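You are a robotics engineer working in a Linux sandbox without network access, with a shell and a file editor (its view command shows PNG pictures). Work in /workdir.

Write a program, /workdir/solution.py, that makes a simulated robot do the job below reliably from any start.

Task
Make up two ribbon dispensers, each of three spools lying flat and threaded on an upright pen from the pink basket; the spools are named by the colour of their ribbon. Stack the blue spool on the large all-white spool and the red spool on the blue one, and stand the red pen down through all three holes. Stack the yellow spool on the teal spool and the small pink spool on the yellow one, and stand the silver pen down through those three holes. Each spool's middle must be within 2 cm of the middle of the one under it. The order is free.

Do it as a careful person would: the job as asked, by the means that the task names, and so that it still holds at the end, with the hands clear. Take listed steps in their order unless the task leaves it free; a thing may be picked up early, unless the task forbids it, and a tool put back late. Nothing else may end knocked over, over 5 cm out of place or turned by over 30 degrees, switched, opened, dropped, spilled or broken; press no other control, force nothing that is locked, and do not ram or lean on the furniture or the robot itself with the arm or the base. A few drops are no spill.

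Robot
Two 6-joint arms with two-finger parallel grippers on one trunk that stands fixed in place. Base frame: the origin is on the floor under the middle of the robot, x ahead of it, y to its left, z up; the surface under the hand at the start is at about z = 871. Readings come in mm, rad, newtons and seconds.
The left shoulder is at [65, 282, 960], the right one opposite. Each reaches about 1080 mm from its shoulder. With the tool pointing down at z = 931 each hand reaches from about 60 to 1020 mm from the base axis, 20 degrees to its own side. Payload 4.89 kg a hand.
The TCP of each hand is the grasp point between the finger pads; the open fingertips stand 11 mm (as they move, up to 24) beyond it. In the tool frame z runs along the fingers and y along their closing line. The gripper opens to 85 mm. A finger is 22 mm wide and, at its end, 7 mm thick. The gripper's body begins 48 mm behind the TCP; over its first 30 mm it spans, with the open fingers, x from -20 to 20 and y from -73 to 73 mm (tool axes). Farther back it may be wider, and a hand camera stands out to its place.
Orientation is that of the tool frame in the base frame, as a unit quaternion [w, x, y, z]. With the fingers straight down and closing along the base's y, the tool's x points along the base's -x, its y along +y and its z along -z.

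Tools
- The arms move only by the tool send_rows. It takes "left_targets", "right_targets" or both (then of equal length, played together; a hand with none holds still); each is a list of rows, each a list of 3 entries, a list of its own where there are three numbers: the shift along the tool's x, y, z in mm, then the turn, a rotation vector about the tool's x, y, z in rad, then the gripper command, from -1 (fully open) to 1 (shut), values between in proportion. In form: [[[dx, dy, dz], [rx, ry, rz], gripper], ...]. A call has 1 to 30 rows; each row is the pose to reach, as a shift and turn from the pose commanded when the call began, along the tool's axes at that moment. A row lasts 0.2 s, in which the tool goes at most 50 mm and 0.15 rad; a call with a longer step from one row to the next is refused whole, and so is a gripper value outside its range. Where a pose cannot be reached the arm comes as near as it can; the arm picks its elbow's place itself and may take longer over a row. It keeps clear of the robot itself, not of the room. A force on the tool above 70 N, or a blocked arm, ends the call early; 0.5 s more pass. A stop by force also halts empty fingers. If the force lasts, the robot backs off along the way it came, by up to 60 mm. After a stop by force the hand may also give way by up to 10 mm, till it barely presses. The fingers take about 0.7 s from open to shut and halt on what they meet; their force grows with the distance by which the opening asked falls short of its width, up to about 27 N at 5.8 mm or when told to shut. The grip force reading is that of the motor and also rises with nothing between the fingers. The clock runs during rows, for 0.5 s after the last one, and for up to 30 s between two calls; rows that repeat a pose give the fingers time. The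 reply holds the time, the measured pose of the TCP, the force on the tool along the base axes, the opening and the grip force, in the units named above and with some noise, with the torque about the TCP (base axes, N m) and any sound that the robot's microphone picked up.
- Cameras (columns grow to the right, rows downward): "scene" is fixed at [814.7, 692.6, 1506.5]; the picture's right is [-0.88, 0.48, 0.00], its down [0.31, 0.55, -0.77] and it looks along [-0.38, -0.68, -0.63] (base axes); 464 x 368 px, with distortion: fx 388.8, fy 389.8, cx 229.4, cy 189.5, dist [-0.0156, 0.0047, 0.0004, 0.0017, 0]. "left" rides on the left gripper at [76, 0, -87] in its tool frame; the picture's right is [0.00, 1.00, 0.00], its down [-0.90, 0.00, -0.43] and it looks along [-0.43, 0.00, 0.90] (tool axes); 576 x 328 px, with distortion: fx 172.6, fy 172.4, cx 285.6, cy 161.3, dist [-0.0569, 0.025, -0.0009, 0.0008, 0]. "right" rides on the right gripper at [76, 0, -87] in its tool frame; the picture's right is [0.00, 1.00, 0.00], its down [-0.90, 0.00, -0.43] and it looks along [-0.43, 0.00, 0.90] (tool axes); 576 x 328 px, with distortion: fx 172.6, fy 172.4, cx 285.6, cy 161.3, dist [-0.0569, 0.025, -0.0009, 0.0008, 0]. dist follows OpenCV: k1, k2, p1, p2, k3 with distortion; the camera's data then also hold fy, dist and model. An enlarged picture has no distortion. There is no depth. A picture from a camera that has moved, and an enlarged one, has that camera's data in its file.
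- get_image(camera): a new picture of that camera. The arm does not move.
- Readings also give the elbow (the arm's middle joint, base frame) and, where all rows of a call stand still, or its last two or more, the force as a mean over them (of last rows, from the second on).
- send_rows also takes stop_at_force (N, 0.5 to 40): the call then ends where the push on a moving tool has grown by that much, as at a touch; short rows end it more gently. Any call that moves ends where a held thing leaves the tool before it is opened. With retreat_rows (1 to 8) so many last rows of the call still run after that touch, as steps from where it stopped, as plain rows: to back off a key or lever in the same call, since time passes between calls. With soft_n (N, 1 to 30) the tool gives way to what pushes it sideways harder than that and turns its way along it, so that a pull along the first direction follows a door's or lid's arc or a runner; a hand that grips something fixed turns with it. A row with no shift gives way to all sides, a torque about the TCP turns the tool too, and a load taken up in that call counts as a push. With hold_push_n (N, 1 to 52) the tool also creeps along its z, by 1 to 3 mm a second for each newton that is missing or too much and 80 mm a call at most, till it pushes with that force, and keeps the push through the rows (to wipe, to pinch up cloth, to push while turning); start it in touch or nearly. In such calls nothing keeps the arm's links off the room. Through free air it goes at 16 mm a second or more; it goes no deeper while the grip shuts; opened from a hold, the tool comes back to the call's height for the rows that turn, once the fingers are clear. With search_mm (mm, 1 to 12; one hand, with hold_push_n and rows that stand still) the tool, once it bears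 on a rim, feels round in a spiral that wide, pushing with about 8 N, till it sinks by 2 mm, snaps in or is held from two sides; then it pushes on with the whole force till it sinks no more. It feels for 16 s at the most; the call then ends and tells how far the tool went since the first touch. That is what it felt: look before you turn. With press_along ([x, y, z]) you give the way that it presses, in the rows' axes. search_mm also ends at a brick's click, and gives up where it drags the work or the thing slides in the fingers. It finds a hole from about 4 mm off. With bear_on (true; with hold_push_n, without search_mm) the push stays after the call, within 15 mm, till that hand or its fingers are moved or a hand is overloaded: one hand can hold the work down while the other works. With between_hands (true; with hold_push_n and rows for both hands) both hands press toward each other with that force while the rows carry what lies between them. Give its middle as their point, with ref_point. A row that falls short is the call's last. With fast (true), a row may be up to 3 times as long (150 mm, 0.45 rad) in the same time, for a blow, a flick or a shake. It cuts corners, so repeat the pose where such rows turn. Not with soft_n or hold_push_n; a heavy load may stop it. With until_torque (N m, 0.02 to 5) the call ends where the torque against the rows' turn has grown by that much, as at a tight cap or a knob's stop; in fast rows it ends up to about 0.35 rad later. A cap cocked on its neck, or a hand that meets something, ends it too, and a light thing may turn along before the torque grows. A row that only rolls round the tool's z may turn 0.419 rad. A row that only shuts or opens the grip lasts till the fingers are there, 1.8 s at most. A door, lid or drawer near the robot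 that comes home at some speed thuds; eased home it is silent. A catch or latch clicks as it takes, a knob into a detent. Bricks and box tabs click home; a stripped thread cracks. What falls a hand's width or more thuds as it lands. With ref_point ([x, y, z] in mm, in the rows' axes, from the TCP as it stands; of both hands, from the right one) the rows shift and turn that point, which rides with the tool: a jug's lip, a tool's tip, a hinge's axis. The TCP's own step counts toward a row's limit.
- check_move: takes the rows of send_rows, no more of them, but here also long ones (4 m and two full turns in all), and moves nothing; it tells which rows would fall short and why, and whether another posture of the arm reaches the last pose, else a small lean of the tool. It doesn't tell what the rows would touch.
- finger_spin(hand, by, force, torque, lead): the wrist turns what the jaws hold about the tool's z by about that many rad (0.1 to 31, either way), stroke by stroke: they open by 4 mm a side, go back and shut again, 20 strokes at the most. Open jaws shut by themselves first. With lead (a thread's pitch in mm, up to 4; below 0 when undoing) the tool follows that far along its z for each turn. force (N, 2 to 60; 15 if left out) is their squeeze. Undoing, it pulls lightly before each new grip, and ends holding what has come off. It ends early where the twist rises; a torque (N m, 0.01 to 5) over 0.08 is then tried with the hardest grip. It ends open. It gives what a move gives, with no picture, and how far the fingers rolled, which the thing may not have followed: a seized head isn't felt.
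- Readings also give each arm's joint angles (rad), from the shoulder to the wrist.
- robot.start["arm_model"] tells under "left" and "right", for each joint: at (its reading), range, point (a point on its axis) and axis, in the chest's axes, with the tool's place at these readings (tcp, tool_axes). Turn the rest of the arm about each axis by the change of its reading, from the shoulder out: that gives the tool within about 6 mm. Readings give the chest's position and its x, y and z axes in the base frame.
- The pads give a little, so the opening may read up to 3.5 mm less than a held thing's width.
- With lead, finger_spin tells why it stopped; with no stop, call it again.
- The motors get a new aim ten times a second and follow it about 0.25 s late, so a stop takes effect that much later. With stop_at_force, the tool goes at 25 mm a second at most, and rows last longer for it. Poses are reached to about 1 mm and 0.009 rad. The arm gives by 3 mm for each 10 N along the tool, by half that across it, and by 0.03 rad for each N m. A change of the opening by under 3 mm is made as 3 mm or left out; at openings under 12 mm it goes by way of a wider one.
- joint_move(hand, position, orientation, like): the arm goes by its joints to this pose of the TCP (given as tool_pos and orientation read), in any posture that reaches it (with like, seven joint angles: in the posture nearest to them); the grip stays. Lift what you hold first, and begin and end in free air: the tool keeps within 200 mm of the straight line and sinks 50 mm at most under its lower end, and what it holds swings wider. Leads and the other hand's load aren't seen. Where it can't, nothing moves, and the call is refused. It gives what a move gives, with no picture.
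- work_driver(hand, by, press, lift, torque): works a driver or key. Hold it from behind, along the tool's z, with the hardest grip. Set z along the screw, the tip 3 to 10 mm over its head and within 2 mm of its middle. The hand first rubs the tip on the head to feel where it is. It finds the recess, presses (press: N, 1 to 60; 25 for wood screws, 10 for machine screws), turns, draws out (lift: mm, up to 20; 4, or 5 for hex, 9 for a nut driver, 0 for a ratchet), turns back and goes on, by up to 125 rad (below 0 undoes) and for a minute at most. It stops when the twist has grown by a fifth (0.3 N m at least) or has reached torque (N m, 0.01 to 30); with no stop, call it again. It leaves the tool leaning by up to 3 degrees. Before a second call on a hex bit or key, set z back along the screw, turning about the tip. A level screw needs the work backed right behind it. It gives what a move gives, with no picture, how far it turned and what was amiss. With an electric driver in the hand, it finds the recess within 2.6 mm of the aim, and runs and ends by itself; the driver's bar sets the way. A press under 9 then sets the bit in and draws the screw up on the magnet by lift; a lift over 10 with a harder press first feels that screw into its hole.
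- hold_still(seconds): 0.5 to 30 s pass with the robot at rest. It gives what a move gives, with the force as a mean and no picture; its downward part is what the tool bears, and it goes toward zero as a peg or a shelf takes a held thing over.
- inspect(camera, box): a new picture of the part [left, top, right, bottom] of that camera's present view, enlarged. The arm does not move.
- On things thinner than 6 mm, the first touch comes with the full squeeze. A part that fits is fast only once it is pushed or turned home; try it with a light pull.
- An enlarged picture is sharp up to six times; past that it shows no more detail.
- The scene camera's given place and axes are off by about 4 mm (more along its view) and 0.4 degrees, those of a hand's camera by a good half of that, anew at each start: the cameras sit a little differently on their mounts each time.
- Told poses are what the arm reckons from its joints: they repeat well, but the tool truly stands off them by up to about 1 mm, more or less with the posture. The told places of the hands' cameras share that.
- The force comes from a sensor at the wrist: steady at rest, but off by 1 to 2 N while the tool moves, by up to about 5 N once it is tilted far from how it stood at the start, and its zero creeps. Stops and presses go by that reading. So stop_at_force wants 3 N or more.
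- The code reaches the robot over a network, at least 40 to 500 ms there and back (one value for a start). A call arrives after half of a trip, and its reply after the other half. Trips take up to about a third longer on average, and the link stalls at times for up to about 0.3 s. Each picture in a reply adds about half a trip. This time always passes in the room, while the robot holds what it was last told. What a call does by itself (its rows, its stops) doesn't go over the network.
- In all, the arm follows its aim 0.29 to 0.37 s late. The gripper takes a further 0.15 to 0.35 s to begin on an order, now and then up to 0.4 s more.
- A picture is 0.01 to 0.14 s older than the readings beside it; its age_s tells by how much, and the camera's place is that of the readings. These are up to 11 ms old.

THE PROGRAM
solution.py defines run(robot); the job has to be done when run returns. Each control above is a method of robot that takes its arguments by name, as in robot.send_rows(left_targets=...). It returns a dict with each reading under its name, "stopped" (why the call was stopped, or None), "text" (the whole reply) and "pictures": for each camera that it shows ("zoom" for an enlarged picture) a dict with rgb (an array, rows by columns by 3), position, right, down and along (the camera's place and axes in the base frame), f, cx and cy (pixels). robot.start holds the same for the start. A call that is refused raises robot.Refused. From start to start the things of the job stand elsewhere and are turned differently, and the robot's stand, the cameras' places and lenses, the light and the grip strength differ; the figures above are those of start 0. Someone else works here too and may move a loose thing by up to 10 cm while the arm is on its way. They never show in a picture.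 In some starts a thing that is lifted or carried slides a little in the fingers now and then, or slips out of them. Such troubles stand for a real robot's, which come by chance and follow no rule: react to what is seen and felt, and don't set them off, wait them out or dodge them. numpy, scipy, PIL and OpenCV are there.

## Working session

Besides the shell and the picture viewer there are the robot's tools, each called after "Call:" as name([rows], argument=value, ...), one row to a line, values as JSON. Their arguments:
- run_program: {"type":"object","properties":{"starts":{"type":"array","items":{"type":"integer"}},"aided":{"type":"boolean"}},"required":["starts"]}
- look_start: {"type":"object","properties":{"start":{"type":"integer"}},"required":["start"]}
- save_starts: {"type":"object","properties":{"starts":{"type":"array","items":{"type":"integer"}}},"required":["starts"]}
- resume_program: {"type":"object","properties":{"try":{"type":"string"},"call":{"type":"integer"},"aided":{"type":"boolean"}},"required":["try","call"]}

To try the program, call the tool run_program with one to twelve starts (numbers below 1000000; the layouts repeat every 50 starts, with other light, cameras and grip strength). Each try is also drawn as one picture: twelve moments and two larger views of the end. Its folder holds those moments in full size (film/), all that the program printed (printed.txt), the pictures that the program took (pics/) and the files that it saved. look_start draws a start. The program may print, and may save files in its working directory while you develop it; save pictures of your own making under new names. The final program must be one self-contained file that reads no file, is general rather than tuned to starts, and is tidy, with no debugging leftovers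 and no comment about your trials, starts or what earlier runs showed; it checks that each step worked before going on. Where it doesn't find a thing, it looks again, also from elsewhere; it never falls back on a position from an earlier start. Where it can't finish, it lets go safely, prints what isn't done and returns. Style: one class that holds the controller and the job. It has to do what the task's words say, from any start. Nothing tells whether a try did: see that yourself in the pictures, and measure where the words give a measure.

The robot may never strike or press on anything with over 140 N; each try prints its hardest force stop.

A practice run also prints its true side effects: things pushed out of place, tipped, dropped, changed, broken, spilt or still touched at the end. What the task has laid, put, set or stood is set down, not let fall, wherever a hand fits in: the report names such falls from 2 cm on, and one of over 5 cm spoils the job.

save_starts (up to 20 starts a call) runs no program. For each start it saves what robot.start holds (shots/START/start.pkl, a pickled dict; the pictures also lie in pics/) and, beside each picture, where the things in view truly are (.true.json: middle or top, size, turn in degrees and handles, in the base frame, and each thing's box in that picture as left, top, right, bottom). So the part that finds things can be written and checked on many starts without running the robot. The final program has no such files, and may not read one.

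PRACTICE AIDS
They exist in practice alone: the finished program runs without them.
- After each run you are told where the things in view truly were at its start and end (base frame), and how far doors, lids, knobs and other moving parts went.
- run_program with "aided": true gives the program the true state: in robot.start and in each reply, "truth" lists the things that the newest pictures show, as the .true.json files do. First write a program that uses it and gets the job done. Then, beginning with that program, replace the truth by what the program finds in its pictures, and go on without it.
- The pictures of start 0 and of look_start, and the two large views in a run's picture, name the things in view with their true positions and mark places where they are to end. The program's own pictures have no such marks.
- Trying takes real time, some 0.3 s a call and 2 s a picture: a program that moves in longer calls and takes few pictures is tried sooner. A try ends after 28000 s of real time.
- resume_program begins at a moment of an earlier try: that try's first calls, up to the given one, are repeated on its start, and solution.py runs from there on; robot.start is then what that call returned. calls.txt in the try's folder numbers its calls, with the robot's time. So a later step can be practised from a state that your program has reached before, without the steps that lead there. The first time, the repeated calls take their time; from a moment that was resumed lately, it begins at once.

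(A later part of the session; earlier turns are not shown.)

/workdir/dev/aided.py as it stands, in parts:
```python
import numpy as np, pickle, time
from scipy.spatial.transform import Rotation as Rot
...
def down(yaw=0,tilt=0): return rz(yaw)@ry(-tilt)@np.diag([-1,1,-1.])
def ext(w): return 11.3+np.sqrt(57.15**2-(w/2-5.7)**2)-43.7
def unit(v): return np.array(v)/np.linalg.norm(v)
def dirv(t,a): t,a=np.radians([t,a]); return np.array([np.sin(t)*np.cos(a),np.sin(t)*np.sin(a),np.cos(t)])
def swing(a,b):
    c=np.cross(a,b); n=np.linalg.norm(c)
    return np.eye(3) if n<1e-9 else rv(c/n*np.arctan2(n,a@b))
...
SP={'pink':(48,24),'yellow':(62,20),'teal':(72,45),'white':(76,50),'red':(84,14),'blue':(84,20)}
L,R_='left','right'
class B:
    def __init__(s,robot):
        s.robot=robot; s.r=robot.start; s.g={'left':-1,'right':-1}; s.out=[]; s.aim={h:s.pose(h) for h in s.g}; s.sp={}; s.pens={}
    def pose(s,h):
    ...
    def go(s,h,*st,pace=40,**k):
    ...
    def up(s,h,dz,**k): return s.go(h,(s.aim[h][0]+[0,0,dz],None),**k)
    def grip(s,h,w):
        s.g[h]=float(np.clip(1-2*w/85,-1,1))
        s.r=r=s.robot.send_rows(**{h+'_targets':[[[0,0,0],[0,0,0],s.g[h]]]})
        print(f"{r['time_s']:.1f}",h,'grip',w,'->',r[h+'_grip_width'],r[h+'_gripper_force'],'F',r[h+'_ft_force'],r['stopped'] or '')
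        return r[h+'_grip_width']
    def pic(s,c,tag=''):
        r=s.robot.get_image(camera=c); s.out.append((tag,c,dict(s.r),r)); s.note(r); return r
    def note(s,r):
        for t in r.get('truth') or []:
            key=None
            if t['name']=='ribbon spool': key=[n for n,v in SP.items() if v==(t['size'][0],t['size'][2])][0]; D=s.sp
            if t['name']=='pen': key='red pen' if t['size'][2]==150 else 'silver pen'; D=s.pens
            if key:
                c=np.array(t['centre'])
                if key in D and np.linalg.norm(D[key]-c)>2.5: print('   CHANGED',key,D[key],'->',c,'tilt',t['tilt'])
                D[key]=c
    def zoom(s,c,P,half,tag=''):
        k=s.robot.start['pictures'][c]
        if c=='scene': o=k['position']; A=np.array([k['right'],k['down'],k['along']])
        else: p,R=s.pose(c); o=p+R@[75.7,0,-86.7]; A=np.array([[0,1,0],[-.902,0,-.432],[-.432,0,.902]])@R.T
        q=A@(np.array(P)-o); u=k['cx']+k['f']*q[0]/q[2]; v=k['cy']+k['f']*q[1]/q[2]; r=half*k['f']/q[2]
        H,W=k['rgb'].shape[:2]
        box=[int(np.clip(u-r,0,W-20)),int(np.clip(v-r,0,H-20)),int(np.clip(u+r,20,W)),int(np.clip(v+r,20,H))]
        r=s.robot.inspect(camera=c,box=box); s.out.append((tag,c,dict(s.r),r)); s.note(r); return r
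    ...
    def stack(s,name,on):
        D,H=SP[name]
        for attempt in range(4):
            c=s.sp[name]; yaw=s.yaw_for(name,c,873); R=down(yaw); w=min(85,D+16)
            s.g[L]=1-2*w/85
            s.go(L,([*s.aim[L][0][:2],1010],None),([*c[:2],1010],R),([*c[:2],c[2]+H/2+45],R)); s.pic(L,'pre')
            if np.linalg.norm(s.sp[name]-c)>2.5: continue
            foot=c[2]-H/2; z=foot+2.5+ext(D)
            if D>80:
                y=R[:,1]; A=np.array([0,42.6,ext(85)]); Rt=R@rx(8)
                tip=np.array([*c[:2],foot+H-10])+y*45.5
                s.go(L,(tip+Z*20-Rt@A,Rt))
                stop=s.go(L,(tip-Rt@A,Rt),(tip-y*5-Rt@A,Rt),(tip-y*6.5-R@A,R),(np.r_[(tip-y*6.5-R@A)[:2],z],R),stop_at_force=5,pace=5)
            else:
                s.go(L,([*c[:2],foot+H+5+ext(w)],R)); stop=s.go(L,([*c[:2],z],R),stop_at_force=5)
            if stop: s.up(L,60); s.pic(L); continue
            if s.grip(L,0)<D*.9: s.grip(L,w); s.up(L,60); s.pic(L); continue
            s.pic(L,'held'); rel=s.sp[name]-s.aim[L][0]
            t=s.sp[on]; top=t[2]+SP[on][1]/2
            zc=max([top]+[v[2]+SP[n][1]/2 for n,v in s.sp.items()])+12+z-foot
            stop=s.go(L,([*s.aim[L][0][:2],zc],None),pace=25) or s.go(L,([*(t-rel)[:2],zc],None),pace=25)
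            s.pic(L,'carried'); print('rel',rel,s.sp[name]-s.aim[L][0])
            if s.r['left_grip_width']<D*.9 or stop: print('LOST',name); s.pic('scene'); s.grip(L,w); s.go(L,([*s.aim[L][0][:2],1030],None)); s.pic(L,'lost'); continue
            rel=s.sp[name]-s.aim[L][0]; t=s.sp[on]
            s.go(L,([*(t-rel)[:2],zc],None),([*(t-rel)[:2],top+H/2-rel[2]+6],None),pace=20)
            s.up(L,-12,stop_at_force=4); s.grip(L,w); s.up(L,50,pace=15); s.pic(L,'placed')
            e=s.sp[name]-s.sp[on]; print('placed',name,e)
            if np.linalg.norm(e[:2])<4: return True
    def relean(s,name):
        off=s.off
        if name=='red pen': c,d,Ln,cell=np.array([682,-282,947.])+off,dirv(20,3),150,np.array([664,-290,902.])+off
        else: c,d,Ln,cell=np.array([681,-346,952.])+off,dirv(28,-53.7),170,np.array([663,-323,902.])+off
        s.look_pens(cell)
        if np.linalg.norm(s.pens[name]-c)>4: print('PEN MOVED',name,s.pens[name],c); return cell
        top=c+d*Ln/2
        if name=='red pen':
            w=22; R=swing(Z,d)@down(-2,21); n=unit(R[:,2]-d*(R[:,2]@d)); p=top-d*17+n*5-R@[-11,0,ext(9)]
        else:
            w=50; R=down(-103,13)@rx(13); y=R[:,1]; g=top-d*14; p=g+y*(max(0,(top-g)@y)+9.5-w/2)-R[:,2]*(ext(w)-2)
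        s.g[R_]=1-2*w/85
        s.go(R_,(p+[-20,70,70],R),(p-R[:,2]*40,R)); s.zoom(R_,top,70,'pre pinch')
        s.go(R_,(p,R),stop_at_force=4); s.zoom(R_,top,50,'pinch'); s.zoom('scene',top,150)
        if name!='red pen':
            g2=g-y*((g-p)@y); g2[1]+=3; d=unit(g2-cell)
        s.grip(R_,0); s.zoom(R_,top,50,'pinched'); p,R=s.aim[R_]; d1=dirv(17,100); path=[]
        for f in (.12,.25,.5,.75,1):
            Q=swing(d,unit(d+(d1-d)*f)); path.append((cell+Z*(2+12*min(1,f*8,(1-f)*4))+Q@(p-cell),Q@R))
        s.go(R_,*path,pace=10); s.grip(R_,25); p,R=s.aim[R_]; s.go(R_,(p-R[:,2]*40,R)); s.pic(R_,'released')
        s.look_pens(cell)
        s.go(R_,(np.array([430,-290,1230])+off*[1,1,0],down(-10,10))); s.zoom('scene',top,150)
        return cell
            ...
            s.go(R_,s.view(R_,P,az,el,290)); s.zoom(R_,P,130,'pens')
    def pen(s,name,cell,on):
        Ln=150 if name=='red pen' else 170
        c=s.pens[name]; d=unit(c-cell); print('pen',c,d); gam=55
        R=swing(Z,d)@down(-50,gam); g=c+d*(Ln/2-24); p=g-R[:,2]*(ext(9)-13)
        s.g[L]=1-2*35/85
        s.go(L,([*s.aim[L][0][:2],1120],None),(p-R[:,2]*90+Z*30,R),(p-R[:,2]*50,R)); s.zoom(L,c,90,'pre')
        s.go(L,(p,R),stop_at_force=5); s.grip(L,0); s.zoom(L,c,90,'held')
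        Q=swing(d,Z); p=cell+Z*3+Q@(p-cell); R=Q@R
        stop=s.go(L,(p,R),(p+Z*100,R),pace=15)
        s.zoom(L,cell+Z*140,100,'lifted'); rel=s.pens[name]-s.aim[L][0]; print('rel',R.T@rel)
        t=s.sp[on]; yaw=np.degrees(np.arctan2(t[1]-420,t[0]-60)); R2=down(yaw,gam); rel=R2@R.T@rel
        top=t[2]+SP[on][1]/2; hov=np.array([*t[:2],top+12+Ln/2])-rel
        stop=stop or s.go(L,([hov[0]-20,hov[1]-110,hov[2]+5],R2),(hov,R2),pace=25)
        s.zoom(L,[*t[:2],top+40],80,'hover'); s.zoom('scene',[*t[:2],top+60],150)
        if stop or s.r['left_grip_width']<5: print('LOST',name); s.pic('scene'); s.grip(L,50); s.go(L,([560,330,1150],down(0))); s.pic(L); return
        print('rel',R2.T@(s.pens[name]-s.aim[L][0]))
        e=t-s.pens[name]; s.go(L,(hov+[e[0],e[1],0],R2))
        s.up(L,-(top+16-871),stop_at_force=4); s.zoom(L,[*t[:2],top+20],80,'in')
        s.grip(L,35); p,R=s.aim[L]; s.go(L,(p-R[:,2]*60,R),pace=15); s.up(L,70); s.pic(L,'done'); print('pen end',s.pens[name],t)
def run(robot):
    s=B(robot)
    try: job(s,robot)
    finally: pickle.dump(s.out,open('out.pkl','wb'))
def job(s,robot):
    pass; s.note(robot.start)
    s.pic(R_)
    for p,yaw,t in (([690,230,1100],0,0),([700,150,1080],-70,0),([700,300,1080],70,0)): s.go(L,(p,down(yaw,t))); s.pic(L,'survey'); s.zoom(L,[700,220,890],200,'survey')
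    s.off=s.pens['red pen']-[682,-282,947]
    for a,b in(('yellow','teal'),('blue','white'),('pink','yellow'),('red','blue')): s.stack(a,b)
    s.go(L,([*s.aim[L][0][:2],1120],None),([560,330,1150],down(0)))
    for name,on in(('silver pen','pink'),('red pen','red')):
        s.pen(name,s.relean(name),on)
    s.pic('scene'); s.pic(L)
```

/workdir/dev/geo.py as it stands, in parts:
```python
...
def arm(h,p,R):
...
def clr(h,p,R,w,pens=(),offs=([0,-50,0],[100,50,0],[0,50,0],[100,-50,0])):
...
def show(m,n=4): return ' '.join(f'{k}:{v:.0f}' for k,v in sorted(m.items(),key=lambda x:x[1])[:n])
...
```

View /workdir/runs/008_start8/film.png

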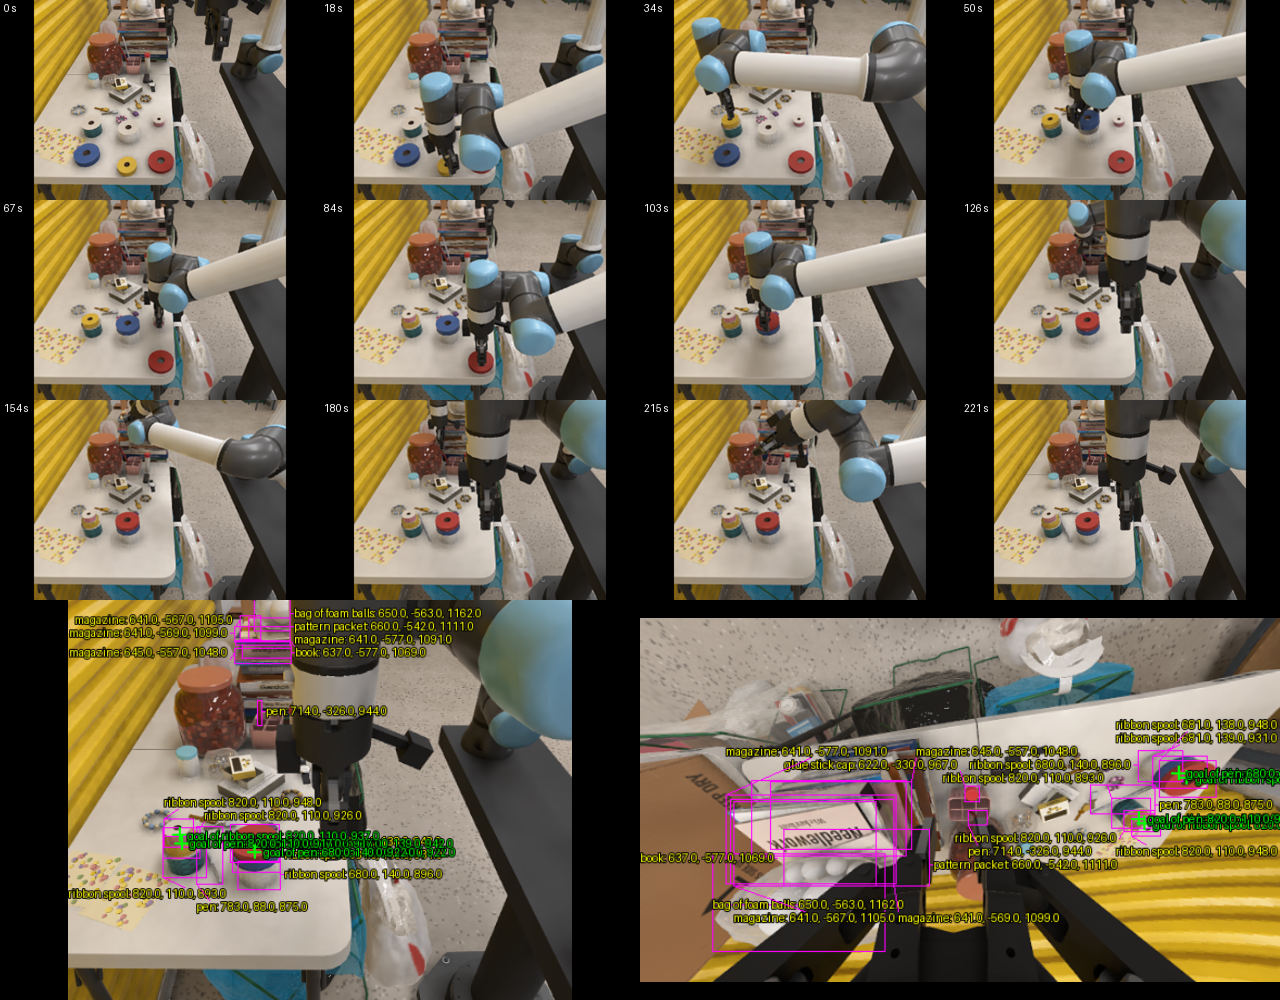

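```bash
cd /workdir; python3 - <<'E'
s=open('dev/aided.py').read()
s=s.replace("import numpy as np, pickle, time","import numpy as np, pickle, time, builtins\nLOG=[]\ndef print(*a):\n    t=' '.join(str(x) for x in a); LOG.append(t)\n    if any(k in t for k in('LOST','MOVED','SLID','leant','heard','left the tool')): builtins.print(t[:230])")
s=s.replace("    finally: pickle.dump(s.out,open('out.pkl','wb'))","    finally: pickle.dump(s.out,open('out.pkl','wb')); open('log.txt','w').write('\\n'.join(LOG))")
s=s.replace("print('   CHANGED',key,","print('   CHANGED' if key in s.busy else '   MOVED',s.r['time_s'],s.busy,key,").replace("s.sp={};","s.sp={}; s.busy=();")
s=s.replace("        D,H=SP[name]\n        for attempt","        D,H=SP[name]\n        for attempt")
s=s.replace("""            s.go(L,([*s.aim[L][0][:2],1010],None),([*c[:2],1010],R),([*c[:2],c[2]+H/2+45],R)); s.pic(L,'pre')
            if np.linalg.norm(s.sp[name]-c)>2.5: continue
""","""            s.busy=('to',name+'?')
            s.go(L,([*s.aim[L][0][:2],1010],None),([*c[:2],1010],R)); s.zoom(L,c,70,'high '+name)
            if np.linalg.norm(s.sp[name]-c)>2.5: continue
            s.go(L,([*c[:2],c[2]+H/2+45],R)); s.zoom(L,c,60,'pre '+name)
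            if np.linalg.norm(s.sp[name]-c)>2.5: continue
            s.busy=(name,)
""")
s=s.replace("s.pic(L,'held'); rel","s.zoom(L,c,60,'held '+name); rel")
s=s.replace("""or s.go(L,([*(t-rel)[:2],zc],None),pace=25)
            s.pic(L,'carried'); print('rel',rel,s.sp[name]-s.aim[L][0])
""","""or s.go(L,([*(t-rel-R[:,0]*85)[:2],zc+15],None),pace=25)
            s.pic(L,'target '+on); t=s.sp[on]
            stop=stop or s.go(L,([*(t-rel)[:2],zc],None),pace=25)
            s.zoom(L,s.aim[L][0]+rel,70,'carried '+name); dr=s.sp[name]-s.aim[L][0]-rel; print('SLID' if np.linalg.norm(dr)>2.2 else 'rel',name,dr)
""")
s=s.replace("s.up(L,50,pace=15); s.pic(L,'placed')","s.up(L,50,pace=15); s.zoom(L,s.sp[on],80,'placed '+name)")
s=s.replace("    def relean(s,name):\n","    def relean(s,name):\n        s.busy=('red pen','silver pen')\n")
s=s.replace("d1=dirv(17,100)","d1=dirv(17,100 if name!='red pen' else 82)")
a=s.index('    def pen(s'); b=s.index('def run(')
s=s[:a]+'''    def pen(s,name,cell,on):
        Ln=150 if name=='red pen' else 170
        c=s.pens[name]; d=unit(c-cell); lean=np.degrees(np.arcsin(d@dirv(90,130))); gam=np.clip(60-lean,30,48); print('pen',c,d,gam)
        R=swing(Z,d)@down(-50,gam); g=c+d*(Ln/2-24); p=g-R[:,2]*(ext(9)-13)
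        s.g[L]=1-2*35/85
        s.go(L,([*s.aim[L][0][:2],1120],None),(p-R[:,2]*90+Z*30,R),(p-R[:,2]*50,R)); s.zoom(L,c,90,'pre')
        s.go(L,(p,R),stop_at_force=5); s.grip(L,0); s.zoom(L,c,90,'held')
        Q=swing(d,dirv(8,130)); p=cell+Z*3+Q@(p-cell); R=Q@R; Rg=swing(dirv(8,130),Z)@R
        stop=s.go(L,(p,R),(p+Z*85,R),pace=15)
        s.zoom(L,cell+Z*140,100,'lifted'); rel0=R.T@(s.pens[name]-s.aim[L][0]); print('rel',rel0)
        t=s.sp[on]; yaw=np.degrees(np.arctan2(t[1]-420,t[0]-60)); R2=down(yaw,gam); rel=R2@rel0
        top=t[2]+SP[on][1]/2; hov=np.array([*t[:2],top+14+Ln/2])-rel
        stop=stop or s.go(L,([hov[0]-20,hov[1]-110,hov[2]+5],R2),(hov,R2),pace=25)
        s.zoom(L,[*t[:2],top+40],80,'hover')
        P=np.array([*t[:2],top+50]); az=max(yaw+70,np.degrees(np.arctan2(t[1]+420,t[0]-60))+15); R3=down(az,62); p3=P-R3[:,2]*290-R3@[75.7,0,-86.7]
        s.go(R_,([560,-200,1230],down(az/2,40)),(p3,R3)); s.zoom(R_,P,95,'side'); s.zoom('scene',P,150)
        if stop or s.r['left_grip_width']<5:
            print('LOST',name,s.pens[name]); s.go(R_,([560,-200,1230],down(az/2,40)),([430,-290,1230],down(-10,10))); s.grip(L,85); P=s.pens[name]
            for yaw in (-70,0,50):
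                s.go(L,([*s.aim[L][0][:2],1130],None),s.view(L,P,yaw,72,300)); s.pic(L,'lying'); s.zoom(L,P,110,'lying')
            s.go(L,([560,330,1150],down(0))); return
        dr=R2.T@(s.pens[name]-s.aim[L][0])-rel0; print('SLID' if np.linalg.norm(dr)>2.5 else 'rel',name,dr)
        e=t-s.pens[name]; s.go(L,(hov+[e[0],e[1],0],R2))
        s.up(L,-(top+18-871),stop_at_force=4); s.zoom(L,[*t[:2],top+20],80,'in')
        s.grip(L,35); p,R=s.aim[L]; s.go(L,(p-R[:,2]*60,R),pace=15); s.zoom(L,P,90,'done'); s.zoom(R_,P,95,'done'); s.up(L,70); print('pen end',s.pens[name],t)
        s.go(R_,([560,-200,1230],down(az/2,40)))
'''+s[b:]
s=s.replace("for p,yaw,t in (([690,230,1100],0,0),([700,150,1080],-70,0),([700,300,1080],70,0)): s.go(L,(p,down(yaw,t))); s.pic(L,'survey'); s.zoom(L,[700,220,890],200,'survey')",
"""P=np.array([720,220,890])
    for az,el,dist in ((0,60,330),(-80,78,330),(80,78,330)):
        s.go(L,s.view(L,P,az,el,dist)); s.pic(L,'survey'); s.zoom(L,P,170,'survey')
    s.go(L,([560,400,1180],down(0))); P=np.array([700,190,890])
    for az,el,dist in ((70,48,380),(25,62,340)):
        s.go(R_,s.view(R_,P,az,el,dist)); s.pic(R_,'calib'); s.zoom(R_,P,150,'calib')
    s.go(R_,([500,-230,1200],down(0)))""")
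open('dev/aided.py','w').write(s)
E
cp dev/aided.py solution.py; cat > tmp/t.py <<'E'
import sys; sys.path.insert(0,'/workdir/dev')
from geo import *
def view(P,az,el,dist):
    a=dirv(90+el,az); R=down(az,90-el-25.6); return np.array(P)-a*dist-R@[75.7,0,-86.7],R
for h,P,vs in (('left',[720,220,890],((0,60,330),(-80,78,330),(80,78,330))),('right',[700,190,890],((70,48,380),(25,62,340)))):
    for v in vs:
        p,R=view(P,*v); A,d,_=arm(h,p,R); print(h,v,p,round(d),A[:,2].min())
for t in ([915,196],[870,210],[770,110],[630,140],[730,260],[970,260]):
    yaw=np.degrees(np.arctan2(t[1]-420,t[0]-60)); P=np.array([*t,1010]); az=max(yaw+70,np.degrees(np.arctan2(t[1]+420,t[0]-60))+15); R3=down(az,62); p3=P-R3[:,2]*290-R3@[75.7,0,-86.7]
    A,d,_=arm('right',p3,R3); print(t,round(az),p3,round(d),A[:,2].min(),show(clr('right',p3,R3,20)))
E
python3 tmp/t.py
```

```text
left (0, 60, 330) [ 637.13  220.   1095.15] 604 1246.7035583984828
left (-80, 78, 330) [ 717.32  235.19 1110.72] 715 1258.4575036180686
left (80, 78, 330) [ 717.32  204.81 1110.72] 693 1258.4575036180686
right (70, 48, 380) [ 646.24   42.31 1110.6 ] 683 1256.411484501881
right (25, 62, 340) [ 627.17  156.04 1106.75] 788 1254.9015106623326
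[915, 196] 55 [ 833.08   77.61 1172.28] 701 1195.3808044002596 reach:6 hand-jar:30 arm-bag:35 arm-pile:66
[870, 210] 55 [ 788.39   91.4  1172.28] 670 1194.5917174117071 hand-jar:30 reach:37 arm-bag:55 arm-pile:105
[770, 110] 52 [ 680.85   -3.04 1172.28] 534 1195.0526624566319 arm-bag:7 hand-jar:30 arm-pile:82 reach:176
[630, 140] 59 [ 556.92   15.97 1172.28] 456 1197.1040817211065 hand-jar:30 arm-bag:47 arm-pile:84 hand-bag:198
[730, 260] 60 [ 658.94  134.79 1172.28] 598 1194.041823280231 hand-jar:30 arm-bag:107 reach:113 arm-pile:163
[970, 260] 60 [ 898.08  135.29 1172.28] 789 1188.3239579194812 reach:-83 hand-jar:30 arm-bag:42 arm-pile:52
```

```bash
cd /workdir; sed -i 's/R3=down(az,62)/R3=down(az,50)/; s/\[560,-200,1230\],down(az\/2,40)/[540,-200,1210],down(az\/2,20)/g' dev/aided.py; cp dev/aided.py solution.py; python3 -c "import solution"
```

```text
(no output)
```

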